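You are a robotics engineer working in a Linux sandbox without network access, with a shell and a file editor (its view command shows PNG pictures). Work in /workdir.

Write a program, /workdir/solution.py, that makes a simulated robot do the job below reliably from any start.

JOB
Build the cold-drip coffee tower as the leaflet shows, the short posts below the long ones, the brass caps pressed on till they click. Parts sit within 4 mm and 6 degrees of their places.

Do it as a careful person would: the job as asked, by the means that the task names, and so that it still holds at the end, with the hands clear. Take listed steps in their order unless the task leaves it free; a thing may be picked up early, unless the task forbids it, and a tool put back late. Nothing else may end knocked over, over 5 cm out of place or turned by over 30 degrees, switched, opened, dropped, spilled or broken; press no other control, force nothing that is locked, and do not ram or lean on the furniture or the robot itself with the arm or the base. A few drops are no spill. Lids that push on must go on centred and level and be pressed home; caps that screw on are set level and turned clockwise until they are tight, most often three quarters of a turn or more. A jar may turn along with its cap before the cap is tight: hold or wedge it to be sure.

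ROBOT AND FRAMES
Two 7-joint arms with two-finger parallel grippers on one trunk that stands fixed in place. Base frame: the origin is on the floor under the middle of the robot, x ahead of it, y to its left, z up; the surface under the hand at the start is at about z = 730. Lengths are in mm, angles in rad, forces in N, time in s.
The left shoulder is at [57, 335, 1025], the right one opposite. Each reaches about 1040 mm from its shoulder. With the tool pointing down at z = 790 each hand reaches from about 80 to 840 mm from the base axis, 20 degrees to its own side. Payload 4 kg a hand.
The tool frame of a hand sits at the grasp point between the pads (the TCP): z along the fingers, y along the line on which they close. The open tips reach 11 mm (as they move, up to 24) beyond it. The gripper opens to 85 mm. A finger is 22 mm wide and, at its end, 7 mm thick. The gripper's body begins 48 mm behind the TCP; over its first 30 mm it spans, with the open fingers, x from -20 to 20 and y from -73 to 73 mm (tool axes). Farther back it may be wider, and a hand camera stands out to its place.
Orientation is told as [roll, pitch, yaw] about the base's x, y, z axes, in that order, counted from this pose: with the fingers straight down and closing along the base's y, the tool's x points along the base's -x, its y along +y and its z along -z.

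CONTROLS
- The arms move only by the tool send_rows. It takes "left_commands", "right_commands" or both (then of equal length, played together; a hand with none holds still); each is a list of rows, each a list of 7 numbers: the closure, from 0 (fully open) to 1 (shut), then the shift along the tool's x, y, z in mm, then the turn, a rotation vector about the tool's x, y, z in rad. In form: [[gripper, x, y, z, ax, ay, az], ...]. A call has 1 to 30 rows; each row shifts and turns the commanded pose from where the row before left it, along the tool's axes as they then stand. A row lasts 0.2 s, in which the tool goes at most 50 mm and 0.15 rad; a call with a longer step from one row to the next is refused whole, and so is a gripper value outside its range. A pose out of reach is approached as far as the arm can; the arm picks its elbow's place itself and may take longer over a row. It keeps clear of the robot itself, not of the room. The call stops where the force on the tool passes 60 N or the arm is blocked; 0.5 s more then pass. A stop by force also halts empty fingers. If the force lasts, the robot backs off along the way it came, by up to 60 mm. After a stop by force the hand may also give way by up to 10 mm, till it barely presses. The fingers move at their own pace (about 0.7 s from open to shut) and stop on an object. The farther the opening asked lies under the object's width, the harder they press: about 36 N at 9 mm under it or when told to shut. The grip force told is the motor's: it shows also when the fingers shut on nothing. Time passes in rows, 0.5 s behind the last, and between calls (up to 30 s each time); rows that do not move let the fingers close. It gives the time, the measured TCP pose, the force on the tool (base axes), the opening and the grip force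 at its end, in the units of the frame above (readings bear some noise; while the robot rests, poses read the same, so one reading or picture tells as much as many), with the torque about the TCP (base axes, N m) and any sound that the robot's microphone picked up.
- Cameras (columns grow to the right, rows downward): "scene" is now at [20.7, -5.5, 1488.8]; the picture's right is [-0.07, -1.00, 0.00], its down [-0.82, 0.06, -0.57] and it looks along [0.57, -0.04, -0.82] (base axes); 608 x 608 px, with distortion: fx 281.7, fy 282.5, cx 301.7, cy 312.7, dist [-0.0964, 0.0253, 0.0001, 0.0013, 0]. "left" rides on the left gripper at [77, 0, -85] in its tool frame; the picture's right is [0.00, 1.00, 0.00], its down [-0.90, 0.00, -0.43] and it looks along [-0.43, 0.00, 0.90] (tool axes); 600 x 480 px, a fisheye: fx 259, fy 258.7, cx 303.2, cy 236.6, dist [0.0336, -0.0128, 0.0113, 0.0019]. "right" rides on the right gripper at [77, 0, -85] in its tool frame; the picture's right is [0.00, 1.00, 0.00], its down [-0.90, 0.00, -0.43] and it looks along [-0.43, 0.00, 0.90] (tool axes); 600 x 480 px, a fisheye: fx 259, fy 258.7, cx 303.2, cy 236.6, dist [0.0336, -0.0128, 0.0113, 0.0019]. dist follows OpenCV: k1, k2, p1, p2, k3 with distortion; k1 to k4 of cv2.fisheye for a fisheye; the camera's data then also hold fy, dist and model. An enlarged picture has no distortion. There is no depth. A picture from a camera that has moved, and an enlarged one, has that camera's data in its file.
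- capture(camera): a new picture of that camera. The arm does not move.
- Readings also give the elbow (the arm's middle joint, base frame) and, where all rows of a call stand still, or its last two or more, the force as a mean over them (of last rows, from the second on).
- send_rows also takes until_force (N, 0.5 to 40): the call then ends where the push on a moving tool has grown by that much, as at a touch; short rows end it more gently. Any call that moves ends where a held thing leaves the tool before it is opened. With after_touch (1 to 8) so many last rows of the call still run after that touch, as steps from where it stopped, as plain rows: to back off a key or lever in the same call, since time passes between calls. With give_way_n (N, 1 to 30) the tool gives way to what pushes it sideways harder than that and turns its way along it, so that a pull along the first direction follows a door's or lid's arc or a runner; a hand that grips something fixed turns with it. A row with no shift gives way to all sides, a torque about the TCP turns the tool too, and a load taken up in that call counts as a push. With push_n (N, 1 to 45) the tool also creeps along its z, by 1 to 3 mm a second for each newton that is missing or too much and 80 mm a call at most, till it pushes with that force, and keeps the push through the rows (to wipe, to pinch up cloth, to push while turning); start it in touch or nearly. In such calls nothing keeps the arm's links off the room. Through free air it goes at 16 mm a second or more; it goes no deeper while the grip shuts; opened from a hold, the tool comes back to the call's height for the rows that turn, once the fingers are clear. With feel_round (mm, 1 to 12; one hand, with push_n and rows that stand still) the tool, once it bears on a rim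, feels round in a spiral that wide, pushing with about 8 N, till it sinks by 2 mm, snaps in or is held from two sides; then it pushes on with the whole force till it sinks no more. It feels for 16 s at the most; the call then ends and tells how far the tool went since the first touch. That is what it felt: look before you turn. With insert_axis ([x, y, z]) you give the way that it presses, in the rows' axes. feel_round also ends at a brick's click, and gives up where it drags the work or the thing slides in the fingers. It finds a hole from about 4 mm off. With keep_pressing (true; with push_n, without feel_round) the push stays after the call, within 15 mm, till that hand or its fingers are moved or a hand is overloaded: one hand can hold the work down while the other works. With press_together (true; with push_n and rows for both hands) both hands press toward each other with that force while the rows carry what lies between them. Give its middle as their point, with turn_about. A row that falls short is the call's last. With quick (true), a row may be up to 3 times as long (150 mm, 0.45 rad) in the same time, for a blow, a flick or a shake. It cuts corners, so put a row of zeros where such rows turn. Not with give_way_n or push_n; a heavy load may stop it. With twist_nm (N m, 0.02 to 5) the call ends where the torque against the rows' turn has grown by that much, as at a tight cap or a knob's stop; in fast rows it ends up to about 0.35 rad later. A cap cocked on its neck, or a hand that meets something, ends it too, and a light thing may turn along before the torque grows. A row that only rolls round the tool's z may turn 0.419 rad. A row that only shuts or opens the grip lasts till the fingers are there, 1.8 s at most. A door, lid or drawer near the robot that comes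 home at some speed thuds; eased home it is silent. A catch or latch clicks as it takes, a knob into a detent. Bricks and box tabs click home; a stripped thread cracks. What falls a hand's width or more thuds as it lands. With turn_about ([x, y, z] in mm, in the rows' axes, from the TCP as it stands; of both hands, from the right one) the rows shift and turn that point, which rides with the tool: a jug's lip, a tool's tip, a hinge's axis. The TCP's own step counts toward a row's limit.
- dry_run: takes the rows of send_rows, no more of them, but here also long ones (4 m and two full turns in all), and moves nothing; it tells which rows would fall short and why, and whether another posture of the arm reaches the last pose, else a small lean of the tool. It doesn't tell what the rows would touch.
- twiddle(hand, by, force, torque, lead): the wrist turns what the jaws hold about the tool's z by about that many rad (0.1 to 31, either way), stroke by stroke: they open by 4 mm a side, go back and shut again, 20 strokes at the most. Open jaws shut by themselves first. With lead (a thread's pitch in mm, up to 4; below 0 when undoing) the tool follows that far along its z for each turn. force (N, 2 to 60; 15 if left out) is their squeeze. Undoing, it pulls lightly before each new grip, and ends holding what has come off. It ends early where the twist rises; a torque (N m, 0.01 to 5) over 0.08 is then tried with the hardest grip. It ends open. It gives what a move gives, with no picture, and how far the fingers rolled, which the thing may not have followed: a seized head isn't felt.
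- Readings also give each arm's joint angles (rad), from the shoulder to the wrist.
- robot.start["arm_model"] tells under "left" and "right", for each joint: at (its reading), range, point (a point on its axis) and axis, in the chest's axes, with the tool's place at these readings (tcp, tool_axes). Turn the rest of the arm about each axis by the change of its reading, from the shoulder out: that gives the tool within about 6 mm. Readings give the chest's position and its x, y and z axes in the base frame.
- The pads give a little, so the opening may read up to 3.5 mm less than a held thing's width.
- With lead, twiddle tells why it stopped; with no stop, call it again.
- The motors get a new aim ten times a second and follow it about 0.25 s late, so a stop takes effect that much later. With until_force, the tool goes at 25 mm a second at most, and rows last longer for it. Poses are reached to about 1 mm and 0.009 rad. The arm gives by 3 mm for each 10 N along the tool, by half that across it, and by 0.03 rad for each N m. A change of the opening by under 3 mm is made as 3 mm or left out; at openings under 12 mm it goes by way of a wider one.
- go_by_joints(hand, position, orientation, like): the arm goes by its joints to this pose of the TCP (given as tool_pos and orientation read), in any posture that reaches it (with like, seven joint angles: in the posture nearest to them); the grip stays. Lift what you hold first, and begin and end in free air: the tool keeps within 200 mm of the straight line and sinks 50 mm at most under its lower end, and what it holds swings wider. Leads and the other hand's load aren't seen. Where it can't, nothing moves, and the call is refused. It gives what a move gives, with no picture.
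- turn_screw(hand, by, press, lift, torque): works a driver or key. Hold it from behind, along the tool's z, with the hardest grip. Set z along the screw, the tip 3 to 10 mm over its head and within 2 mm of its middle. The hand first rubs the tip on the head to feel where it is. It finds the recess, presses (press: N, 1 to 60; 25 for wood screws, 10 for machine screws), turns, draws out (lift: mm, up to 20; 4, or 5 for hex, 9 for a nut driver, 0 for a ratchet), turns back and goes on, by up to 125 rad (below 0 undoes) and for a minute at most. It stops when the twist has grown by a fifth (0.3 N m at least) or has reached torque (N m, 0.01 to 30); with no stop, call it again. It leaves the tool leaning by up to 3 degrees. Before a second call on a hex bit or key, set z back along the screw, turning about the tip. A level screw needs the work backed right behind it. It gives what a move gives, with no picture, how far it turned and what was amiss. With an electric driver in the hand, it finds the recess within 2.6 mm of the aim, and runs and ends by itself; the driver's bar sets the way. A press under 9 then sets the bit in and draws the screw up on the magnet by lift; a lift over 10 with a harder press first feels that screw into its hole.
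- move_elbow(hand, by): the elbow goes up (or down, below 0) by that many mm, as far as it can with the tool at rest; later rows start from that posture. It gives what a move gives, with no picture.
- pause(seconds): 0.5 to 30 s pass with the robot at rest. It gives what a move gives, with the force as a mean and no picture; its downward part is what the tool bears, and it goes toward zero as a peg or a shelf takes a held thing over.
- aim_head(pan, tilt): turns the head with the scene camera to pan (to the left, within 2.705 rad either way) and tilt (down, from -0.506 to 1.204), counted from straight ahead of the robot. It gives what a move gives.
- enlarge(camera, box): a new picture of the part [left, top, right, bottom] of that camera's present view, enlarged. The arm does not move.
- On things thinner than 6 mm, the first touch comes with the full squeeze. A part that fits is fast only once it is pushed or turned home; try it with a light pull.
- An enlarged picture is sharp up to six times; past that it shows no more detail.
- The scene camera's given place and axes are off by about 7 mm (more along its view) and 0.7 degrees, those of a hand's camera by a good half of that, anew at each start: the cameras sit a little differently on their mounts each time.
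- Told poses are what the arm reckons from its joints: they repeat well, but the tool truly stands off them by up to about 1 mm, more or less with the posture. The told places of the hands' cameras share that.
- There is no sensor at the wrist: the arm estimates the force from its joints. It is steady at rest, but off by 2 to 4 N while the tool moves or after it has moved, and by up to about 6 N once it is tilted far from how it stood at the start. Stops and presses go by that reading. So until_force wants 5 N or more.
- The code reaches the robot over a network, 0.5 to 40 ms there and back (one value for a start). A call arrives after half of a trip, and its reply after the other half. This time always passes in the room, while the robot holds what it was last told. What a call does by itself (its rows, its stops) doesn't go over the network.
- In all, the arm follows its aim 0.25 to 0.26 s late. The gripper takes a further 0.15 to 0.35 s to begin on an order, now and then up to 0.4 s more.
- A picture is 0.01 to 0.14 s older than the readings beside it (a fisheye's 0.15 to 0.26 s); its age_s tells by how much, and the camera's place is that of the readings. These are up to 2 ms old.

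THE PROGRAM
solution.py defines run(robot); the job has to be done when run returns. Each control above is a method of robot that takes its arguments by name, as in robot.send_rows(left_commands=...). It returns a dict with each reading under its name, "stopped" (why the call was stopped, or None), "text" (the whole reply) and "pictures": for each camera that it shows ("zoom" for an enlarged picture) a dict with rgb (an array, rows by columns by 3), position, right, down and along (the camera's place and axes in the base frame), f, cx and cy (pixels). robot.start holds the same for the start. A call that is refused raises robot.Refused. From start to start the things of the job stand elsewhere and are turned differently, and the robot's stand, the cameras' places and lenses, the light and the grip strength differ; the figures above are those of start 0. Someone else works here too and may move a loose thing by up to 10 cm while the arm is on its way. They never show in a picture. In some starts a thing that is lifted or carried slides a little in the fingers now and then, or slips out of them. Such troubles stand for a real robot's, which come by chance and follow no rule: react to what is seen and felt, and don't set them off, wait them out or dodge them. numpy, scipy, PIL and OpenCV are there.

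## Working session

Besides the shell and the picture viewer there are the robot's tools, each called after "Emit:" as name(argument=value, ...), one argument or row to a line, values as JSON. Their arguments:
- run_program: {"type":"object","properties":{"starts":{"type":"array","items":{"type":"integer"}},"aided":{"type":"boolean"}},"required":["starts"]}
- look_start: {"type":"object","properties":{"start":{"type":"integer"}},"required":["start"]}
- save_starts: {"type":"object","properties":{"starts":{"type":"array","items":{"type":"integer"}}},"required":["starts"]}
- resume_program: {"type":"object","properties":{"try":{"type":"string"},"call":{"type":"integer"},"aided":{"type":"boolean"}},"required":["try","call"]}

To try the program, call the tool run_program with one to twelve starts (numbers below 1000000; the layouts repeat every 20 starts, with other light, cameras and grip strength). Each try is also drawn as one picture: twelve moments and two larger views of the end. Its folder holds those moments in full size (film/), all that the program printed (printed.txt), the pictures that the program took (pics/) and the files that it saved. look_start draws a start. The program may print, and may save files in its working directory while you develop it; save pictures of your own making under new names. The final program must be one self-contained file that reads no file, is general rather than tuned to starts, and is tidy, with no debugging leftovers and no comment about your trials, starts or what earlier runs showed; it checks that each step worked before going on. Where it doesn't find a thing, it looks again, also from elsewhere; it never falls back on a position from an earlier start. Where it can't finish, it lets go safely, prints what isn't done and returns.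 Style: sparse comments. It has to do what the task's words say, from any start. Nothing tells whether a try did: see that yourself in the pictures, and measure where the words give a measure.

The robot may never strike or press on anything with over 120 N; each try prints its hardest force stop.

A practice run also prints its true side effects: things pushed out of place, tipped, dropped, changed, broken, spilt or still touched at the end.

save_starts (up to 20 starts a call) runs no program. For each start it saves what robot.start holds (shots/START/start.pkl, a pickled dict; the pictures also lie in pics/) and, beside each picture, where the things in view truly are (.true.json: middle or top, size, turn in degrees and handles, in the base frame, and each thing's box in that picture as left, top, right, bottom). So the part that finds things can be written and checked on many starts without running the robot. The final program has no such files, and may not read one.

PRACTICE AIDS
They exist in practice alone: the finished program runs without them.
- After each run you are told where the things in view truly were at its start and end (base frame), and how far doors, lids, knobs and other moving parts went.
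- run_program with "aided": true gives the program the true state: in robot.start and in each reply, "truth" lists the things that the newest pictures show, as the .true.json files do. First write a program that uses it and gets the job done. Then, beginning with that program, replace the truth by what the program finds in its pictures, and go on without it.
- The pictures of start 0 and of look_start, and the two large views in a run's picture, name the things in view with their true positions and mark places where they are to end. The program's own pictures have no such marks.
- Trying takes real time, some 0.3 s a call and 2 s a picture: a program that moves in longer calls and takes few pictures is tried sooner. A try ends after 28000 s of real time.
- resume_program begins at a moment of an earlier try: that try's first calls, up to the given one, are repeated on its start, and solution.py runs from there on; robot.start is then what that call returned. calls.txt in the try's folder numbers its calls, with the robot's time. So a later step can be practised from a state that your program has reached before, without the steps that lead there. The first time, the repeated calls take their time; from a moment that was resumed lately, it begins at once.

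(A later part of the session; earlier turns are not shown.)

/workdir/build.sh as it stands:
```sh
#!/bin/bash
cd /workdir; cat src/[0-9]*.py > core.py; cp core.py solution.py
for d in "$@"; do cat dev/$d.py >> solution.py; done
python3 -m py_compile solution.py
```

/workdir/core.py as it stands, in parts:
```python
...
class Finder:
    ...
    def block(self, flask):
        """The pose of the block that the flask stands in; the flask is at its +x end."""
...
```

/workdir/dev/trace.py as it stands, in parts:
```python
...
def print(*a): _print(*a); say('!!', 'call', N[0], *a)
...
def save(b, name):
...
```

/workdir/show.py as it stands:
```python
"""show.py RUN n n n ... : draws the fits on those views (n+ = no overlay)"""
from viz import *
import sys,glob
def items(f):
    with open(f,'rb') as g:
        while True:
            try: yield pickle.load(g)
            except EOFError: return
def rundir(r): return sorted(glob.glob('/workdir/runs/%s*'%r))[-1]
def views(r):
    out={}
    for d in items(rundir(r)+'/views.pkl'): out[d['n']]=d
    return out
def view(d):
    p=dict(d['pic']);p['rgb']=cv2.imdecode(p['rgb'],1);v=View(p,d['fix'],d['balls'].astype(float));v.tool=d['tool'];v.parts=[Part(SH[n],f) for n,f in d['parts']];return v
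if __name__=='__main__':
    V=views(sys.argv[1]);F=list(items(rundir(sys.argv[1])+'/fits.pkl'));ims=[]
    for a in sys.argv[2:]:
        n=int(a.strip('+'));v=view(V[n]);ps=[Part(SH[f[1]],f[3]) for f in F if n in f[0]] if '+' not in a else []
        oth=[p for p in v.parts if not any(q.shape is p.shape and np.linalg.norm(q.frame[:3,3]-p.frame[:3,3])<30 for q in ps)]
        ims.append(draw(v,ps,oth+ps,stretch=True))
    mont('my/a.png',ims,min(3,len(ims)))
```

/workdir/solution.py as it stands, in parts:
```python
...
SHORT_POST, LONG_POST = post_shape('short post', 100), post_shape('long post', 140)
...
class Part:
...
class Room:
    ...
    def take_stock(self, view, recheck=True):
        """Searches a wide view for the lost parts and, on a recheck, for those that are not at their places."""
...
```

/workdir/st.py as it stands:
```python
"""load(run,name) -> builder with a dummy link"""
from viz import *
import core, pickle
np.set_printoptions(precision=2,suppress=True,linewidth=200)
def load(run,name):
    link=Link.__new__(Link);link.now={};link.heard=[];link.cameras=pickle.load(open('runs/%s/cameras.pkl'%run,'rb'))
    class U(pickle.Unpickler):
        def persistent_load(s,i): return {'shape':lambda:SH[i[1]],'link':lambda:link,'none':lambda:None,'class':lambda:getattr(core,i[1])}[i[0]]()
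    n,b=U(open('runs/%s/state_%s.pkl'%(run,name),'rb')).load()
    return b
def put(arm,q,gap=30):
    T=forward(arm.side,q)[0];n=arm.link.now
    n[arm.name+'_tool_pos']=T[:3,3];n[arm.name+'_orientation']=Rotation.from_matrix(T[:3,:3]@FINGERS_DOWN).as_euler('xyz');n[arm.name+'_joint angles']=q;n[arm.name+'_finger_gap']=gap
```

```bash
cd /workdir && cat > t45.py <<'E'
from st import *
import show, copy
V=show.views('031_start118')
for state,lo,hi in (('9_1',291,337),('9_2',351,406),('9_4',509,566)):
    b=load('031_start118',state); room=b.room
    for p in room.parts:
        if p.shape is LONG_POST and not p.built: p.lost=True; post=p
    for n in sorted(V):
        if lo<n<=hi:
            post.lost=True
            room.take_stock(show.view(V[n]),recheck=False)
            print(state,n,V[n]['arm'],'lost' if post.lost else post.middle, {k.shape.name:(round(v[0],2),Part(k.shape,v[1]).middle) for k,v in room.hunches.items()})
E
python3 t45.py; python3 t4.py 0 4 8 2>&1 | tail -12; awk 'length>120' solution.py | wc -l; python3 -m pyflakes solution.py 2>&1 | head
```

```text
9_1 303 scene lost {'long post': (np.float64(0.19), array([ 617.45, -440.03,  740.  ]))}
9_1 313 scene lost {'long post': (np.float64(0.19), array([ 617.45, -440.03,  740.  ]))}
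9_1 316 right lost {'long post': (np.float64(0.19), array([ 617.45, -440.03,  740.  ]))}
9_1 321 left lost {'long post': (np.float64(0.19), array([ 617.45, -440.03,  740.  ]))}
9_1 326 right lost {'long post': (np.float64(0.19), array([ 617.45, -440.03,  740.  ]))}
9_1 329 right lost {'long post': (np.float64(0.22), array([ 525.34, -503.12,  740.  ]))}
9_1 333 left lost {'long post': (np.float64(0.22), array([ 525.34, -503.12,  740.  ]))}
9_1 337 right lost {'long post': (np.float64(0.3), array([ 599.95, -440.14,  740.  ]))}
9_2 363 scene lost {'long post': (np.float64(0.33), array([ 597.57, -460.16,  740.  ]))}
9_2 373 scene lost {'long post': (np.float64(0.33), array([ 597.57, -460.16,  740.  ]))}
9_2 375 right lost {'long post': (np.float64(0.33), array([ 597.57, -460.16,  740.  ]))}
9_2 379 left lost {'long post': (np.float64(0.33), array([ 597.57, -460.16,  740.  ]))}
9_2 384 right lost {'long post': (np.float64(0.33), array([ 597.57, -460.16,  740.  ]))}
9_2 389 left lost {'long post': (np.float64(0.33), array([ 597.57, -460.16,  740.  ]))}
9_2 394 right lost {'long post': (np.float64(0.33), array([ 597.57, -460.16,  740.  ]))}
9_2 397 right lost {'long post': (np.float64(0.33), array([ 597.57, -460.16,  740.  ]))}
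9_2 401 left lost {'long post': (np.float64(0.33), array([ 597.57, -460.16,  740.  ]))}
9_2 405 right lost {'long post': (np.float64(0.33), array([ 597.57, -460.16,  740.  ]))}
9_4 521 scene lost {'long post': (np.float64(0.34), array([ 602.76, -490.13,  740.  ]))}
9_4 531 scene lost {'long post': (np.float64(0.34), array([ 602.76, -490.13,  740.  ]))}
9_4 533 right lost {'long post': (np.float64(0.34), array([ 602.76, -490.13,  740.  ]))}
9_4 537 left lost {'long post': (np.float64(0.34), array([ 602.76, -490.13,  740.  ]))}
9_4 543 right lost {'long post': (np.float64(0.34), array([ 602.76, -490.13,  740.  ]))}
9_4 548 left lost {'long post': (np.float64(0.34), array([ 602.76, -490.13,  740.  ]))}
9_4 553 right lost {'long post': (np.float64(0.34), array([ 602.76, -490.13,  740.  ]))}
9_4 556 right lost {'long post': (np.float64(0.34), array([ 602.76, -490.13,  740.  ]))}
9_4 560 left lost {'long post': (np.float64(0.34), array([ 602.76, -490.13,  740.  ]))}
9_4 564 right lost {'long post': (np.float64(0.34), array([ 602.76, -490.13,  740.  ]))}
0 18 ['brass cap d3 a10', 'valve z730'] again [] 12 1
4 18 ['brass cap d9 a179', 'valve z736'] again ['drip valve'] 13 1
8 18 ['brass cap d14 a5', 'valve z736'] again ['drip valve'] 12 1
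0
python3.13: No module named pyflakes
```

```bash
cd /workdir && cp -r src old/src11 && ./build.sh && cmp core.py solution.py && md5sum solution.py
```

```text
6c5a1d74e09d8c8e64b3118d41566b99  solution.py
```

Emit:
run_program(
  starts=[123,124,125,126,127,128,129,130,131,132,133,134],
)

```text
start 123: the program ran to its end; ended at 1273 s after 596 calls; force stops 0; side effects: none; picture: runs/032_start123/film.png
truly, at the start (base frame, mm): tower base middle [596.0, 20.0, 749.0], turned -86.0 degrees; glass carafe middle [439.0, -105.0, 773.0], turned 111.0 degrees; short post middle [424.0, 305.0, 808.0], turned -82.0 degrees; short post middle [433.0, 245.0, 808.0], turned -82.0 degrees; short post middle [442.0, 186.0, 808.0], turned -82.0 degrees; round shelf middle [668.0, 264.0, 736.0], turned -80.0 degrees; long post middle [484.0, 314.0, 828.0], turned -82.0 degrees; long post middle [492.0, 254.0, 828.0], turned -82.0 degrees; long post middle [501.0, 195.0, 828.0], turned -82.0 degrees; round shelf middle [620.0, -205.0, 736.0], turned -115.0 degrees; glass cylinder middle [451.0, -224.0, 775.0], turned -74.0 degrees; coffee filter middle [464.0, -303.0, 772.0], turned -4.0 degrees; drip valve middle [516.0, -391.0, 754.0], turned 86.0 degrees; water flask middle [683.0, -371.0, 811.0], turned -89.0 degrees; flask stopper middle [439.0, -404.0, 745.0], turned -57.0 degrees; brass cap middle [427.0, 59.0, 739.0], turned 174.0 degrees
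truly, at the end (base frame, mm): tower base middle [596.0, 20.0, 749.0], turned -86.0 degrees; glass carafe middle [596.0, 20.0, 793.0], turned 113.0 degrees; short post middle [560.0, 73.0, 814.0], turned -163.0 degrees; short post middle [568.0, -38.0, 814.0], turned 124.0 degrees; short post middle [660.0, 25.0, 814.0], turned -116.0 degrees; round shelf middle [596.0, 20.0, 856.0], turned -86.0 degrees; long post middle [560.0, 73.0, 946.0], turned -88.0 degrees; long post middle [568.0, -38.0, 946.0], turned -148.0 degrees; long post middle [660.0, 25.0, 946.0], turned -71.0 degrees; round shelf middle [596.0, 20.0, 1008.0], turned -85.0 degrees; glass cylinder middle [597.0, 20.0, 895.0], turned 48.0 degrees; coffee filter middle [598.0, 20.0, 909.0], turned 91.0 degrees; drip valve middle [597.0, 21.0, 1006.0], turned -76.0 degrees; water flask middle [596.0, 21.0, 1073.0], turned 7.0 degrees; flask stopper middle [597.0, 21.0, 1135.0], turned 81.0 degrees; brass cap middle [560.0, 73.0, 1028.0], turned 110.0 degrees
Trouble: the coffee filter is not where it was.
Trouble: the round shelf slipped out of the fingers.
The tower is built.

start 124: the program ran to its end; ended at 979 s after 483 calls; force stops 0; side effects: none; picture: runs/032_start124/film.png
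truly, at the start (base frame, mm): tower base middle [635.0, -52.0, 749.0], turned -92.0 degrees; glass carafe middle [482.0, -77.0, 773.0], turned -99.0 degrees; short post middle [487.0, 228.0, 808.0], turned -94.0 degrees; short post middle [482.0, 168.0, 808.0], turned -94.0 degrees; short post middle [478.0, 108.0, 808.0], turned -94.0 degrees; round shelf middle [738.0, 169.0, 736.0], turned -84.0 degrees; long post middle [546.0, 224.0, 828.0], turned -94.0 degrees; long post middle [542.0, 164.0, 828.0], turned -94.0 degrees; long post middle [538.0, 104.0, 828.0], turned -94.0 degrees; round shelf middle [801.0, -279.0, 736.0], turned -179.0 degrees; glass cylinder middle [538.0, -214.0, 775.0], turned 126.0 degrees; coffee filter middle [472.0, -359.0, 772.0], turned -102.0 degrees; drip valve middle [658.0, -440.0, 760.0], turned -98.0 degrees; water flask middle [731.0, -451.0, 811.0], turned -98.0 degrees; flask stopper middle [574.0, -433.0, 745.0], turned -80.0 degrees; brass cap middle [694.0, 383.0, 739.0], turned 1.0 degrees
truly, at the end (base frame, mm): tower base middle [635.0, -52.0, 749.0], turned -92.0 degrees; glass carafe middle [636.0, -52.0, 793.0], turned -134.0 degrees; short post middle [699.0, -55.0, 814.0], turned -80.0 degrees; short post middle [605.0, 4.0, 814.0], turned -105.0 degrees; short post middle [601.0, -107.0, 814.0], turned 161.0 degrees; round shelf middle [635.0, -52.0, 1008.0], turned -92.0 degrees; long post middle [699.0, -55.0, 946.0], turned -77.0 degrees; long post middle [605.0, 4.0, 946.0], turned -90.0 degrees; long post middle [601.0, -107.0, 946.0], turned -105.0 degrees; round shelf middle [636.0, -53.0, 856.0], turned 148.0 degrees; glass cylinder middle [636.0, -52.0, 895.0], turned 106.0 degrees; coffee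 filter middle [636.0, -51.0, 909.0], turned -44.0 degrees; drip valve middle [636.0, -52.0, 1006.0], turned 7.0 degrees; water flask middle [635.0, -52.0, 1073.0], turned -11.0 degrees; flask stopper middle [635.0, -52.0, 1135.0], turned 16.0 degrees; brass cap middle [699.0, -55.0, 1028.0], turned 88.0 degrees
The tower is built.

start 125: the program ran to its end; ended at 1252 s after 570 calls; force stops 0; side effects: none; picture: runs/032_start125/film.png
truly, at the start (base frame, mm): tower base middle [534.0, 0.0, 749.0], turned -91.0 degrees; glass carafe middle [353.0, -15.0, 773.0], turned 173.0 degrees; short post middle [323.0, 240.0, 808.0], turned -86.0 degrees; short post middle [327.0, 180.0, 808.0], turned -86.0 degrees; short post middle [331.0, 120.0, 808.0], turned -86.0 degrees; round shelf middle [547.0, 225.0, 736.0], turned -85.0 degrees; long post middle [383.0, 244.0, 828.0], turned -86.0 degrees; long post middle [387.0, 184.0, 828.0], turned -86.0 degrees; long post middle [391.0, 124.0, 828.0], turned -86.0 degrees; round shelf middle [675.0, -198.0, 736.0], turned 6.0 degrees; glass cylinder middle [427.0, -209.0, 775.0], turned 141.0 degrees; coffee filter middle [333.0, -289.0, 772.0], turned 125.0 degrees; drip valve middle [453.0, -415.0, 760.0], turned -82.0 degrees; water flask middle [526.0, -405.0, 811.0], turned -82.0 degrees; flask stopper middle [341.0, -110.0, 745.0], turned -92.0 degrees; brass cap middle [372.0, 324.0, 739.0], turned 155.0 degrees
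truly, at the end (base frame, mm): tower base middle [534.0, 0.0, 749.0], turned -91.0 degrees; glass carafe middle [534.0, -1.0, 793.0], turned 160.0 degrees; short post middle [501.0, -55.0, 814.0], turned -105.0 degrees; short post middle [503.0, 56.0, 814.0], turned 163.0 degrees; short post middle [598.0, -1.0, 814.0], turned -120.0 degrees; round shelf middle [534.0, 0.0, 1008.0], turned -91.0 degrees; long post middle [501.0, -55.0, 946.0], turned -64.0 degrees; long post middle [503.0, 56.0, 946.0], turned -107.0 degrees; long post middle [598.0, -2.0, 946.0], turned -62.0 degrees; round shelf middle [535.0, 0.0, 856.0], turned 29.0 degrees; glass cylinder middle [535.0, 1.0, 895.0], turned 126.0 degrees; coffee filter middle [536.0, 2.0, 909.0], turned -129.0 degrees; drip valve middle [534.0, -1.0, 1006.0], turned 5.0 degrees; water flask middle [534.0, -1.0, 1073.0], turned 54.0 degrees; flask stopper middle [534.0, -1.0, 1135.0], turned -140.0 degrees; brass cap middle [503.0, 56.0, 1028.0], turned 90.0 degrees
Trouble: the brass cap is not where it was.
The tower is built.

start 126: the program ran to its end; ended at 1048 s after 514 calls; force stops 0; side effects: none; picture: runs/032_start126/film.png
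truly, at the start (base frame, mm): tower base middle [606.0, -2.0, 749.0], turned 1.0 degrees; glass carafe middle [636.0, -189.0, 773.0], turned 164.0 degrees; short post middle [530.0, 266.0, 808.0], turned -87.0 degrees; short post middle [534.0, 206.0, 808.0], turned -87.0 degrees; short post middle [537.0, 146.0, 808.0], turned -87.0 degrees; round shelf middle [741.0, 250.0, 736.0], turned -81.0 degrees; long post middle [590.0, 269.0, 828.0], turned -87.0 degrees; long post middle [593.0, 209.0, 828.0], turned -87.0 degrees; long post middle [597.0, 149.0, 828.0], turned -87.0 degrees; round shelf middle [887.0, -154.0, 736.0], turned 148.0 degrees; glass cylinder middle [545.0, -150.0, 775.0], turned -91.0 degrees; coffee filter middle [650.0, -284.0, 772.0], turned 129.0 degrees; drip valve middle [617.0, -401.0, 754.0], turned 118.0 degrees; water flask middle [858.0, -338.0, 811.0], turned -90.0 degrees; flask stopper middle [517.0, -395.0, 745.0], turned 86.0 degrees; brass cap middle [541.0, 332.0, 739.0], turned 19.0 degrees
truly, at the end (base frame, mm): tower base middle [606.0, -2.0, 749.0], turned 1.0 degrees; glass carafe middle [606.0, -1.0, 793.0], turned 168.0 degrees; short post middle [551.0, -35.0, 814.0], turned -179.0 degrees; short post middle [605.0, 62.0, 814.0], turned -44.0 degrees; short post middle [662.0, -32.0, 814.0], turned -152.0 degrees; round shelf middle [606.0, -1.0, 1008.0], turned -119.0 degrees; long post middle [552.0, -35.0, 946.0], turned -119.0 degrees; long post middle [605.0, 62.0, 946.0], turned -151.0 degrees; long post middle [662.0, -32.0, 946.0], turned -164.0 degrees; round shelf middle [607.0, -1.0, 856.0], turned -119.0 degrees; glass cylinder middle [606.0, -1.0, 895.0], turned -90.0 degrees; coffee filter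 middle [607.0, -1.0, 909.0], turned 148.0 degrees; drip valve middle [606.0, -1.0, 1006.0], turned -148.0 degrees; water flask middle [607.0, -1.0, 1073.0], turned 2.0 degrees; flask stopper middle [606.0, -1.0, 1135.0], turned -135.0 degrees; brass cap middle [605.0, 62.0, 1028.0], turned 82.0 degrees
The tower is built.

start 127: the program ran to its end; ended at 1111 s after 553 calls; force stops 0; side effects: none; picture: runs/032_start127/film.png
truly, at the start (base frame, mm): tower base middle [590.0, 5.0, 749.0], turned -90.0 degrees; glass carafe middle [432.0, -24.0, 773.0], turned 113.0 degrees; short post middle [454.0, 295.0, 808.0], turned -91.0 degrees; short post middle [454.0, 235.0, 808.0], turned -91.0 degrees; short post middle [453.0, 175.0, 808.0], turned -91.0 degrees; round shelf middle [679.0, 274.0, 736.0], turned 2.0 degrees; long post middle [514.0, 295.0, 828.0], turned -91.0 degrees; long post middle [514.0, 235.0, 828.0], turned -91.0 degrees; long post middle [513.0, 175.0, 828.0], turned -91.0 degrees; round shelf middle [711.0, -228.0, 736.0], turned 21.0 degrees; glass cylinder middle [440.0, -243.0, 775.0], turned -162.0 degrees; coffee filter middle [453.0, -123.0, 772.0], turned 61.0 degrees; drip valve middle [599.0, -403.0, 760.0], turned -88.0 degrees; water flask middle [673.0, -400.0, 811.0], turned -88.0 degrees; flask stopper middle [524.0, -238.0, 745.0], turned -60.0 degrees; brass cap middle [641.0, 149.0, 739.0], turned 89.0 degrees
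truly, at the end (base frame, mm): tower base middle [590.0, 5.0, 749.0], turned -90.0 degrees; glass carafe middle [590.0, 6.0, 793.0], turned 98.0 degrees; short post middle [558.0, 60.0, 814.0], turned -108.0 degrees; short post middle [558.0, -50.0, 814.0], turned 137.0 degrees; short post middle [654.0, 5.0, 814.0], turned -123.0 degrees; round shelf middle [590.0, 5.0, 1008.0], turned -90.0 degrees; long post middle [558.0, 60.0, 946.0], turned -105.0 degrees; long post middle [558.0, -50.0, 946.0], turned -149.0 degrees; long post middle [653.0, 5.0, 946.0], turned -73.0 degrees; round shelf middle [590.0, 5.0, 856.0], turned 30.0 degrees; glass cylinder middle [590.0, 5.0, 895.0], turned 156.0 degrees; coffee filter middle [589.0, 5.0, 909.0], turned 44.0 degrees; drip valve middle [590.0, 6.0, 1006.0], turned 5.0 degrees; water flask middle [589.0, 6.0, 1073.0], turned 32.0 degrees; flask stopper middle [588.0, 6.0, 1135.0], turned -136.0 degrees; brass cap middle [653.0, 5.0, 1028.0], turned 106.0 degrees
Trouble: the glass carafe is not where it was.
The tower is built.

start 128: the program ran to its end; ended at 1076 s after 518 calls; force stops 0; side effects: none; picture: runs/032_start128/film.png
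truly, at the start (base frame, mm): tower base middle [490.0, 5.0, 749.0], turned -90.0 degrees; glass carafe middle [316.0, 73.0, 773.0], turned 29.0 degrees; short post middle [355.0, 280.0, 808.0], turned -90.0 degrees; short post middle [355.0, 220.0, 808.0], turned -90.0 degrees; short post middle [355.0, 160.0, 808.0], turned -90.0 degrees; round shelf middle [555.0, 220.0, 736.0], turned -75.0 degrees; long post middle [415.0, 280.0, 828.0], turned -90.0 degrees; long post middle [415.0, 220.0, 828.0], turned -90.0 degrees; long post middle [415.0, 160.0, 828.0], turned -90.0 degrees; round shelf middle [552.0, -201.0, 736.0], turned -93.0 degrees; glass cylinder middle [339.0, -230.0, 775.0], turned -161.0 degrees; coffee filter middle [406.0, -143.0, 772.0], turned 128.0 degrees; drip valve middle [546.0, -410.0, 760.0], turned -69.0 degrees; water flask middle [615.0, -383.0, 811.0], turned -69.0 degrees; flask stopper middle [406.0, -375.0, 745.0], turned -142.0 degrees; brass cap middle [512.0, 390.0, 739.0], turned -168.0 degrees
truly, at the end (base frame, mm): tower base middle [490.0, 5.0, 749.0], turned -90.0 degrees; glass carafe middle [490.0, 4.0, 793.0], turned 74.0 degrees; short post middle [458.0, 60.0, 814.0], turned -152.0 degrees; short post middle [458.0, -51.0, 814.0], turned 122.0 degrees; short post middle [554.0, 5.0, 814.0], turned -135.0 degrees; round shelf middle [491.0, 5.0, 856.0], turned -90.0 degrees; long post middle [458.0, 60.0, 946.0], turned -88.0 degrees; long post middle [458.0, -50.0, 946.0], turned 137.0 degrees; long post middle [554.0, 5.0, 946.0], turned -90.0 degrees; round shelf middle [490.0, 5.0, 1008.0], turned -90.0 degrees; glass cylinder middle [490.0, 5.0, 895.0], turned 20.0 degrees; coffee filter middle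 [489.0, 5.0, 909.0], turned 130.0 degrees; drip valve middle [490.0, 5.0, 1006.0], turned 9.0 degrees; water flask middle [491.0, 5.0, 1073.0], turned 67.0 degrees; flask stopper middle [491.0, 5.0, 1135.0], turned 40.0 degrees; brass cap middle [458.0, -50.0, 1028.0], turned 121.0 degrees
Trouble: the glass cylinder is not where it was.
The tower is built.

start 129: the program ran to its end; ended at 1006 s after 499 calls; force stops 0; side effects: none; picture: runs/032_start129/film.png
truly, at the start (base frame, mm): tower base middle [690.0, -45.0, 749.0], turned -90.0 degrees; glass carafe middle [538.0, -37.0, 773.0], turned -23.0 degrees; short post middle [551.0, 230.0, 808.0], turned -89.0 degrees; short post middle [552.0, 170.0, 808.0], turned -89.0 degrees; short post middle [554.0, 110.0, 808.0], turned -89.0 degrees; round shelf middle [765.0, 180.0, 736.0], turned -75.0 degrees; long post middle [611.0, 231.0, 828.0], turned -89.0 degrees; long post middle [612.0, 171.0, 828.0], turned -89.0 degrees; long post middle [614.0, 111.0, 828.0], turned -89.0 degrees; round shelf middle [794.0, -244.0, 736.0], turned -92.0 degrees; glass cylinder middle [568.0, -338.0, 775.0], turned -95.0 degrees; coffee filter middle [545.0, -160.0, 772.0], turned -42.0 degrees; drip valve middle [651.0, -450.0, 760.0], turned -92.0 degrees; water flask middle [725.0, -452.0, 811.0], turned -92.0 degrees; flask stopper middle [533.0, -438.0, 745.0], turned -121.0 degrees; brass cap middle [523.0, 384.0, 739.0], turned -162.0 degrees
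truly, at the end (base frame, mm): tower base middle [690.0, -45.0, 749.0], turned -90.0 degrees; glass carafe middle [690.0, -45.0, 793.0], turned -23.0 degrees; short post middle [658.0, 10.0, 814.0], turned -133.0 degrees; short post middle [658.0, -101.0, 814.0], turned 154.0 degrees; short post middle [754.0, -46.0, 814.0], turned -131.0 degrees; round shelf middle [690.0, -45.0, 1008.0], turned -90.0 degrees; long post middle [658.0, 10.0, 946.0], turned -91.0 degrees; long post middle [658.0, -100.0, 946.0], turned -167.0 degrees; long post middle [754.0, -46.0, 946.0], turned -148.0 degrees; round shelf middle [690.0, -46.0, 856.0], turned -90.0 degrees; glass cylinder middle [690.0, -46.0, 895.0], turned -22.0 degrees; coffee filter middle [691.0, -47.0, 909.0], turned -59.0 degrees; drip valve middle [691.0, -45.0, 1006.0], turned 13.0 degrees; water flask middle [691.0, -46.0, 1073.0], turned -15.0 degrees; flask stopper middle [691.0, -46.0, 1135.0], turned 31.0 degrees; brass cap middle [658.0, -100.0, 1028.0], turned 133.0 degrees
The tower is built.

start 130: the program ran to its end; ended at 3199 s after 1455 calls; force stops 0; side effects: none; picture: runs/032_start130/film.png
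truly, at the start (base frame, mm): tower base middle [682.0, -99.0, 749.0], turned -87.0 degrees; glass carafe middle [458.0, -93.0, 773.0], turned 69.0 degrees; short post middle [439.0, 175.0, 808.0], turned -99.0 degrees; short post middle [430.0, 115.0, 808.0], turned -99.0 degrees; short post middle [420.0, 56.0, 808.0], turned -99.0 degrees; round shelf middle [670.0, 116.0, 736.0], turned -87.0 degrees; long post middle [498.0, 165.0, 828.0], turned -99.0 degrees; long post middle [489.0, 106.0, 828.0], turned -99.0 degrees; long post middle [480.0, 47.0, 828.0], turned -99.0 degrees; round shelf middle [687.0, -337.0, 736.0], turned -89.0 degrees; glass cylinder middle [543.0, -248.0, 775.0], turned -60.0 degrees; coffee filter middle [536.0, -354.0, 772.0], turned 48.0 degrees; drip valve middle [446.0, -367.0, 754.0], turned 18.0 degrees; water flask middle [637.0, -465.0, 811.0], turned -90.0 degrees; flask stopper middle [523.0, -555.0, 745.0], turned -22.0 degrees; brass cap middle [527.0, 246.0, 739.0], turned 153.0 degrees
truly, at the end (base frame, mm): tower base middle [756.0, -183.0, 749.0], turned -66.0 degrees; glass carafe middle [757.0, -183.0, 793.0], turned 80.0 degrees; short post middle [624.0, 293.0, 794.0], turned 46.0 degrees; short post middle [441.0, -225.0, 794.0], turned 93.0 degrees; short post middle [482.0, -146.0, 794.0], turned 70.0 degrees; round shelf middle [670.0, 116.0, 736.0], turned -87.0 degrees; long post middle [497.0, 165.0, 828.0], turned -98.0 degrees; long post middle [488.0, 106.0, 828.0], turned -98.0 degrees; long post middle [479.0, 47.0, 828.0], turned -98.0 degrees; round shelf middle [682.0, -418.0, 736.0], turned -101.0 degrees; glass cylinder middle [543.0, -248.0, 775.0], turned -60.0 degrees; coffee filter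 middle [536.0, -354.0, 772.0], turned 48.0 degrees; drip valve middle [446.0, -367.0, 754.0], turned 18.0 degrees; water flask middle [618.0, -510.0, 811.0], turned -123.0 degrees; flask stopper middle [523.0, -555.0, 745.0], turned -22.0 degrees; brass cap middle [527.0, 246.0, 739.0], turned 153.0 degrees
Trouble: the seat of the glass carafe is not where it was.
Trouble: the short post does not sit in the fingers as it should.
Trouble: the short post cannot be taken so that it goes on its seat.
Trouble: the short post cannot be taken so that it goes on its seat.
Trouble: the short post slipped out of the fingers.
Trouble: the short post cannot be taken so that it goes on its seat.
Trouble: the short post stuck on the way to its seat.
Trouble: the short post cannot be taken so that it goes on its seat.
Trouble: the short post cannot be taken so that it goes on its seat.
Trouble: the short post cannot be taken so that it goes on its seat.
Trouble: the short post cannot be taken so that it goes on its seat.
Stopped: 10 attempts at a step failed. Not in place: short post, short post, short post, round shelf, glass cylinder, coffee filter, long post, long post, long post, round shelf, brass cap, brass cap, brass cap, drip valve, water flask, flask stopper

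start 131: the program ran to its end; ended at 993 s after 486 calls; force stops 0; side effects: none; picture: runs/032_start131/film.png
truly, at the start (base frame, mm): tower base middle [649.0, 7.0, 749.0], turned -86.0 degrees; glass carafe middle [572.0, -170.0, 773.0], turned -98.0 degrees; short post middle [532.0, 288.0, 808.0], turned -89.0 degrees; short post middle [533.0, 228.0, 808.0], turned -89.0 degrees; short post middle [535.0, 168.0, 808.0], turned -89.0 degrees; round shelf middle [765.0, 245.0, 736.0], turned -77.0 degrees; long post middle [592.0, 289.0, 828.0], turned -89.0 degrees; long post middle [593.0, 229.0, 828.0], turned -89.0 degrees; long post middle [595.0, 169.0, 828.0], turned -89.0 degrees; round shelf middle [774.0, -228.0, 736.0], turned -178.0 degrees; glass cylinder middle [615.0, -292.0, 775.0], turned -93.0 degrees; coffee filter middle [519.0, -264.0, 772.0], turned -70.0 degrees; drip valve middle [689.0, -395.0, 760.0], turned -95.0 degrees; water flask middle [763.0, -401.0, 811.0], turned -95.0 degrees; flask stopper middle [569.0, -401.0, 745.0], turned -57.0 degrees; brass cap middle [649.0, 438.0, 739.0], turned -160.0 degrees
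truly, at the end (base frame, mm): tower base middle [649.0, 7.0, 749.0], turned -85.0 degrees; glass carafe middle [650.0, 7.0, 793.0], turned -66.0 degrees; short post middle [613.0, 59.0, 814.0], turned -98.0 degrees; short post middle [622.0, -51.0, 814.0], turned 143.0 degrees; short post middle [713.0, 12.0, 814.0], turned -112.0 degrees; round shelf middle [650.0, 7.0, 1008.0], turned -85.0 degrees; long post middle [613.0, 59.0, 946.0], turned -99.0 degrees; long post middle [622.0, -51.0, 946.0], turned -147.0 degrees; long post middle [713.0, 12.0, 946.0], turned -147.0 degrees; round shelf middle [650.0, 6.0, 856.0], turned -85.0 degrees; glass cylinder middle [650.0, 6.0, 895.0], turned -45.0 degrees; coffee filter middle [651.0, 5.0, 909.0], turned -125.0 degrees; drip valve middle [651.0, 7.0, 1006.0], turned 2.0 degrees; water flask middle [651.0, 7.0, 1073.0], turned -13.0 degrees; flask stopper middle [651.0, 8.0, 1135.0], turned 70.0 degrees; brass cap middle [622.0, -51.0, 1028.0], turned 170.0 degrees
The tower is built.

start 132: the program ran to its end; ended at 1460 s after 658 calls; force stops 0; side effects: none; picture: runs/032_start132/film.png
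truly, at the start (base frame, mm): tower base middle [590.0, 5.0, 749.0], turned -90.0 degrees; glass carafe middle [535.0, -236.0, 773.0], turned 111.0 degrees; short post middle [416.0, 308.0, 808.0], turned -85.0 degrees; short post middle [421.0, 249.0, 808.0], turned -85.0 degrees; short post middle [427.0, 189.0, 808.0], turned -85.0 degrees; round shelf middle [635.0, 240.0, 736.0], turned -87.0 degrees; long post middle [476.0, 314.0, 828.0], turned -85.0 degrees; long post middle [481.0, 254.0, 828.0], turned -85.0 degrees; long post middle [487.0, 194.0, 828.0], turned -85.0 degrees; round shelf middle [692.0, -193.0, 736.0], turned 9.0 degrees; glass cylinder middle [448.0, -134.0, 775.0], turned 16.0 degrees; coffee filter middle [457.0, -330.0, 772.0], turned -158.0 degrees; drip valve middle [735.0, -376.0, 754.0], turned 169.0 degrees; water flask middle [636.0, -370.0, 811.0], turned -90.0 degrees; flask stopper middle [446.0, -427.0, 745.0], turned -153.0 degrees; brass cap middle [630.0, 389.0, 739.0], turned -111.0 degrees
truly, at the end (base frame, mm): tower base middle [590.0, 5.0, 749.0], turned -90.0 degrees; glass carafe middle [591.0, 5.0, 793.0], turned 174.0 degrees; short post middle [558.0, -50.0, 814.0], turned 120.0 degrees; short post middle [558.0, 60.0, 814.0], turned -153.0 degrees; short post middle [654.0, 5.0, 814.0], turned -118.0 degrees; round shelf middle [590.0, 5.0, 1008.0], turned 150.0 degrees; long post middle [558.0, -50.0, 946.0], turned -103.0 degrees; long post middle [558.0, 60.0, 946.0], turned -133.0 degrees; long post middle [654.0, 5.0, 946.0], turned -82.0 degrees; round shelf middle [590.0, 5.0, 856.0], turned 30.0 degrees; glass cylinder middle [591.0, 5.0, 895.0], turned -17.0 degrees; coffee filter middle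 [592.0, 5.0, 909.0], turned -86.0 degrees; drip valve middle [591.0, 5.0, 1006.0], turned 105.0 degrees; water flask middle [590.0, 5.0, 1073.0], turned 33.0 degrees; flask stopper middle [590.0, 5.0, 1135.0], turned -16.0 degrees; brass cap middle [654.0, 5.0, 1028.0], turned 91.0 degrees
Trouble: the glass carafe is not where it was.
Trouble: the round shelf slipped out of the fingers.
Trouble: the brass cap slipped out of the fingers.
The tower is built.

start 133: the program ran to its end; ended at 1052 s after 500 calls; force stops 0; side effects: none; picture: runs/032_start133/film.png
truly, at the start (base frame, mm): tower base middle [651.0, -3.0, 749.0], turned -92.0 degrees; glass carafe middle [466.0, -149.0, 773.0], turned 106.0 degrees; short post middle [485.0, 281.0, 808.0], turned -91.0 degrees; short post middle [484.0, 221.0, 808.0], turned -91.0 degrees; short post middle [483.0, 161.0, 808.0], turned -91.0 degrees; round shelf middle [684.0, 220.0, 736.0], turned -80.0 degrees; long post middle [545.0, 281.0, 828.0], turned -91.0 degrees; long post middle [544.0, 221.0, 828.0], turned -91.0 degrees; long post middle [543.0, 161.0, 828.0], turned -91.0 degrees; round shelf middle [681.0, -212.0, 736.0], turned -88.0 degrees; glass cylinder middle [541.0, -254.0, 775.0], turned 63.0 degrees; coffee filter middle [507.0, -43.0, 772.0], turned 153.0 degrees; drip valve middle [530.0, -372.0, 754.0], turned 14.0 degrees; water flask middle [781.0, -412.0, 811.0], turned -112.0 degrees; flask stopper middle [431.0, -392.0, 745.0], turned 19.0 degrees; brass cap middle [702.0, 438.0, 739.0], turned 74.0 degrees
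truly, at the end (base frame, mm): tower base middle [651.0, -3.0, 749.0], turned -92.0 degrees; glass carafe middle [651.0, -3.0, 793.0], turned 87.0 degrees; short post middle [617.0, -57.0, 814.0], turned -151.0 degrees; short post middle [621.0, 54.0, 814.0], turned -166.0 degrees; short post middle [715.0, -6.0, 814.0], turned -125.0 degrees; round shelf middle [651.0, -4.0, 856.0], turned 28.0 degrees; long post middle [617.0, -57.0, 946.0], turned -106.0 degrees; long post middle [621.0, 53.0, 946.0], turned -153.0 degrees; long post middle [715.0, -6.0, 946.0], turned -48.0 degrees; round shelf middle [651.0, -3.0, 1008.0], turned -92.0 degrees; glass cylinder middle [652.0, -4.0, 895.0], turned 153.0 degrees; coffee filter middle [651.0, -5.0, 909.0], turned 134.0 degrees; drip valve middle [651.0, -3.0, 1006.0], turned 130.0 degrees; water flask middle [652.0, -3.0, 1073.0], turned -10.0 degrees; flask stopper middle [651.0, -3.0, 1135.0], turned 167.0 degrees; brass cap middle [715.0, -6.0, 1028.0], turned 88.0 degrees
The tower is built.

start 134: the program ran to its end; ended at 1601 s after 788 calls; force stops 0; side effects: none; picture: runs/032_start134/film.png
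truly, at the start (base frame, mm): tower base middle [640.0, 5.0, 749.0], turned -90.0 degrees; glass carafe middle [562.0, -236.0, 773.0], turned 66.0 degrees; short post middle [505.0, 280.0, 808.0], turned -90.0 degrees; short post middle [505.0, 220.0, 808.0], turned -90.0 degrees; short post middle [505.0, 160.0, 808.0], turned -90.0 degrees; round shelf middle [695.0, 243.0, 736.0], turned -86.0 degrees; long post middle [565.0, 280.0, 828.0], turned -90.0 degrees; long post middle [565.0, 220.0, 828.0], turned -90.0 degrees; long post middle [565.0, 160.0, 828.0], turned -90.0 degrees; round shelf middle [722.0, -186.0, 736.0], turned -179.0 degrees; glass cylinder middle [450.0, -7.0, 775.0], turned 37.0 degrees; coffee filter middle [463.0, -173.0, 772.0], turned -32.0 degrees; drip valve middle [639.0, -367.0, 760.0], turned -117.0 degrees; water flask middle [705.0, -400.0, 811.0], turned -117.0 degrees; flask stopper middle [506.0, -382.0, 745.0], turned -80.0 degrees; brass cap middle [549.0, 338.0, 739.0], turned 101.0 degrees
truly, at the end (base frame, mm): tower base middle [640.0, 5.0, 749.0], turned -90.0 degrees; glass carafe middle [641.0, 4.0, 793.0], turned -143.0 degrees; short post middle [608.0, 60.0, 814.0], turned -137.0 degrees; short post middle [608.0, -50.0, 814.0], turned 133.0 degrees; short post middle [704.0, 5.0, 814.0], turned -134.0 degrees; round shelf middle [641.0, 5.0, 856.0], turned 150.0 degrees; long post middle [608.0, 60.0, 946.0], turned -76.0 degrees; long post middle [608.0, -50.0, 946.0], turned -148.0 degrees; long post middle [704.0, 5.0, 946.0], turned -127.0 degrees; round shelf middle [640.0, 6.0, 1008.0], turned -90.0 degrees; glass cylinder middle [642.0, 5.0, 895.0], turned 23.0 degrees; coffee filter middle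 [642.0, 4.0, 909.0], turned -44.0 degrees; drip valve middle [641.0, 6.0, 1006.0], turned -17.0 degrees; water flask middle [641.0, 6.0, 1073.0], turned -30.0 degrees; flask stopper middle [642.0, 6.0, 1135.0], turned 97.0 degrees; brass cap middle [608.0, -50.0, 1028.0], turned 133.0 degrees
Trouble: the short post slipped out of the fingers.
Trouble: the round shelf slipped out of the fingers.
Trouble: the round shelf slipped out of the fingers.
Trouble: the round shelf keeps sliding in the fingers.
Trouble: the long post slipped out of the fingers.
Trouble: the brass cap slipped out of the fingers.
The tower is built.
```

View /workdir/runs/032_start130/film.png

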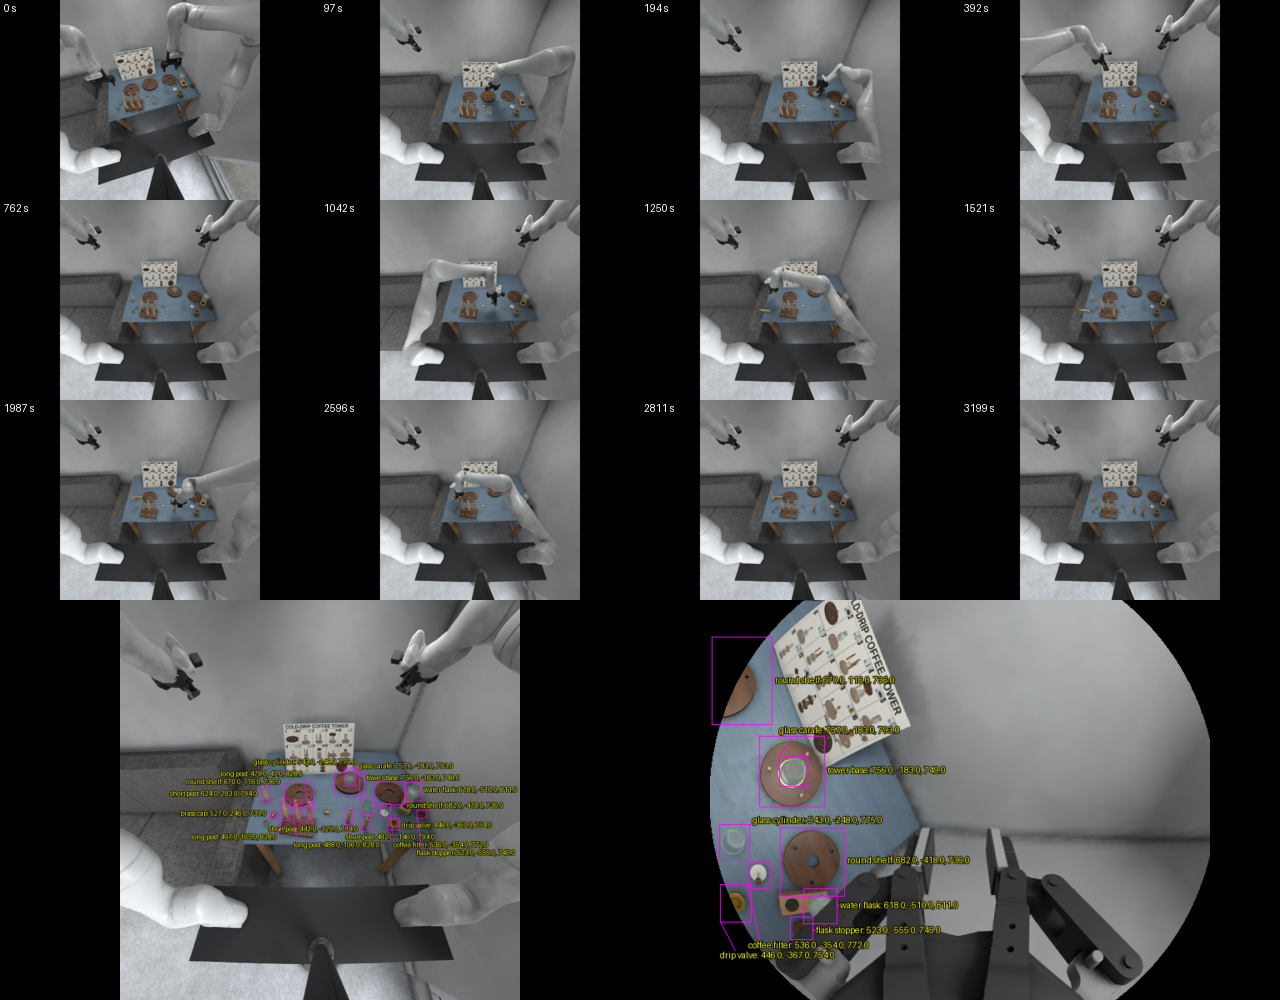

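```bash
cd /workdir; ls runs/032_start130 runs/032_start130/pics | head -40; ls runs/032_start130/pics | wc -l; sed -n 50,135p runs/032_start130/calls.txt | cut -c1-170; cat t19.py
```

```text
runs/032_start130:
calls.txt
film
film.png
pics
printed.txt
solution.py

runs/032_start130/pics:
000_left.json
000_left.png
000_right.json
000_right.png
000_scene.json
000_scene.png
006_scene.json
006_scene.png
007_zoom.json
007_zoom.png
008_zoom.json
008_zoom.png
009_zoom.json
009_zoom.png
010_zoom.json
010_zoom.png
011_zoom.json
011_zoom.png
012_zoom.json
012_zoom.png
013_zoom.json
013_zoom.png
014_zoom.json
014_zoom.png
017_zoom.json
017_zoom.png
018_zoom.json
018_zoom.png
019_zoom.json
019_zoom.png
022_zoom.json
992
50 105.8 s enlarge
51 116.0 s go_by_joints
52 116.6 s enlarge
53 117.5 s enlarge
54 128.6 s go_by_joints
55 129.1 s enlarge
56 130.1 s enlarge
57 130.5 s enlarge
58 150.5 s go_by_joints
59 152.8 s go_by_joints
60 156.6 s go_by_joints
61 158.4 s go_by_joints
62 159.6 s send_rows
63 160.1 s enlarge
64 161.8 s send_rows
65 162.4 s enlarge
66 164.4 s send_rows
67 166.2 s send_rows
68 166.7 s enlarge
69 169.4 s send_rows
70 169.9 s enlarge
71 183.5 s go_by_joints
72 187.4 s go_by_joints
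73 190.3 s go_by_joints
74 193.9 s go_by_joints
75 194.4 s enlarge
76 196.4 s go_by_joints
77 197.0 s enlarge
78 199.3 s go_by_joints
79 199.8 s enlarge
80 202.2 s go_by_joints
81 202.8 s enlarge
82 206.5 s pause
83 209.9 s go_by_joints
84 211.8 s go_by_joints
85 212.4 s enlarge
86 215.1 s send_rows
87 215.9 s go_by_joints
88 216.4 s enlarge
89 218.5 s go_by_joints
90 221.7 s send_rows
91 222.4 s send_rows
92 222.9 s enlarge
93 225.6 s send_rows
94 227.3 s send_rows
95 231.8 s go_by_joints
96 232.8 s aim_head
97 233.3 s capture
98 233.4 s enlarge
99 233.4 s enlarge
100 233.5 s enlarge
101 233.5 s enlarge
102 233.5 s enlarge
103 233.6 s enlarge
104 233.6 s enlarge
105 233.6 s enlarge
106 243.0 s go_by_joints
107 247.4 s go_by_joints
108 248.0 s enlarge
109 256.3 s go_by_joints
110 260.7 s go_by_joints
111 278.6 s go_by_joints
112 281.5 s go_by_joints
113 283.2 s go_by_joints
114 284.0 s send_rows
115 284.5 s enlarge
116 286.2 s send_rows
117 286.7 s enlarge
118 288.7 s send_rows
119 290.5 s send_rows
120 291.0 s enlarge
121 293.5 s send_rows
122 294.0 s enlarge
123 301.8 s go_by_joints
124 303.3 s go_by_joints
125 303.8 s enlarge
126 306.5 s send_rows
127 307.3 s go_by_joints
128 307.8 s enlarge
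129 309.7 s go_by_joints
130 311.0 s send_rows
131 311.7 s send_rows
132 312.3 s enlarge
133 314.6 s send_rows
134 316.3 s send_rows
135 316.8 s enlarge
from st import *
import json,glob
from PIL import Image
def pic(run,name):
    d=json.load(open('runs/%s/pics/%s.json'%(run,name)));d['rgb']=np.array(Image.open('runs/%s/pics/%s.png'%(run,name)).convert('RGB'))
    return {k:(np.array(v) if isinstance(v,list) else v) for k,v in d.items()}
if __name__=='__main__':
    run='019_start37'
    b=load('017_start28','13');room=b.room
    room.furnish(View(pic(run,'623_scene'),np.zeros(6)));print(room.table,room.leaflet)
    v=View(stitch([pic(run,'%d_zoom'%k) for k in range(624,632)]),np.zeros(6))
    room.put(room.base,pose([623,-32,730],turn(2,0.)))
    for p in room.parts:
        if not p.built and p is not room.base: p.lost=True;p.frame=None
    room.take_stock(v)
    for p in room.standing(): print(p.shape.name,p.middle,p.frame[:3,2],p.built)
    cap=[p for p in room.standing() if p.shape is CAP and not p.built][0]
    for a in b.arms: put(a,a.rest)
    for s in spare_seats(room,cap): print('spare',s.frame[:3,3],s.frame[:3,2],len(plans_for(b.arms,cap,s)))
    for g in GRIPS[CAP]+TURNING_GRIPS[CAP]:
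      for lean in g.leans:
        for spin in (np.pi,0):
            on=spun(SPINS)@g.tool(lean,spin);tools=cap.frame@on
            print(lean,spin,'table',clears_table(tools,g).nonzero()[0],[np.isfinite(taking(a,cap,g,on)[0]).nonzero()[0] for a in b.arms])
    mid=cap.middle
    for yaw in range(-90,91,15):
        cap.frame=pose(mid*[1,1,0]+730*UP)@spun(np.radians(yaw))@resting_poses(CAP)[-1]
        print(yaw,cap.frame[:3,2],[len(plans_for(b.arms,cap,s)) for s in [b.seat_for(13)]+spare_seats(room,cap)],
          [(lean,int(spin),a.name[0]) for g in GRIPS[CAP]+TURNING_GRIPS[CAP] for lean in g.leans for spin in (np.pi,0) for a in b.arms if np.isfinite(taking(a,cap,g,spun(SPINS)@g.tool(lean,spin))[0]).any()])
    print([r[:3,2] for r in resting_poses(CAP)])
```

```bash
cd /workdir && cat > pm.py <<'E'
"""pm.py RUN cols size n n n : montage of a run's own pictures with camera places"""
import sys,glob,json
from PIL import Image,ImageDraw
run,cols,size=sys.argv[1],int(sys.argv[2]),int(sys.argv[3]);ims=[]
for n in sys.argv[4:]:
    f=sorted(glob.glob('runs/%s/pics/%03d_*.png'%(run,int(n))))[0];d=json.load(open(f[:-3]+'json'))
    im=Image.open(f).convert('RGB');im=im.resize((size,size*im.size[1]//im.size[0]));ImageDraw.Draw(im).text((4,4),'%s %s'%(n,[round(v) for v in d['position']]),fill=(255,255,0));ims.append(im)
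m=Image.new('RGB',(cols*size,size*((len(ims)+cols-1)//cols)))
for k,i in enumerate(ims): m.paste(i,(k%cols*size,k//cols*size))
m.save('my/a.png')
E
python3 pm.py 032_start130 4 420 55 63 68 70 75 77 79 81 85 92 97 108; ls runs/032_start130/film
```

```text
00_0s.png
01_97s.png
02_194s.png
03_392s.png
04_762s.png
05_1042s.png
06_1250s.png
07_1521s.png
08_1987s.png
09_2596s.png
10_2811s.png
11_3199s.pngTraceback (most recent call last):
  File "/workdir/pm.py", line 6, in <module>
    f=sorted(glob.glob('runs/%s/pics/%03d_*.png'%(run,int(n))))[0];d=json.load(open(f[:-3]+'json'))
      ~~~~~~~~~~~~~~~~~~~~~~~~~~~~~~~~~~~~~~~~~~~~~~~~~~~~~~~~~^^^
IndexError: list index out of range
```

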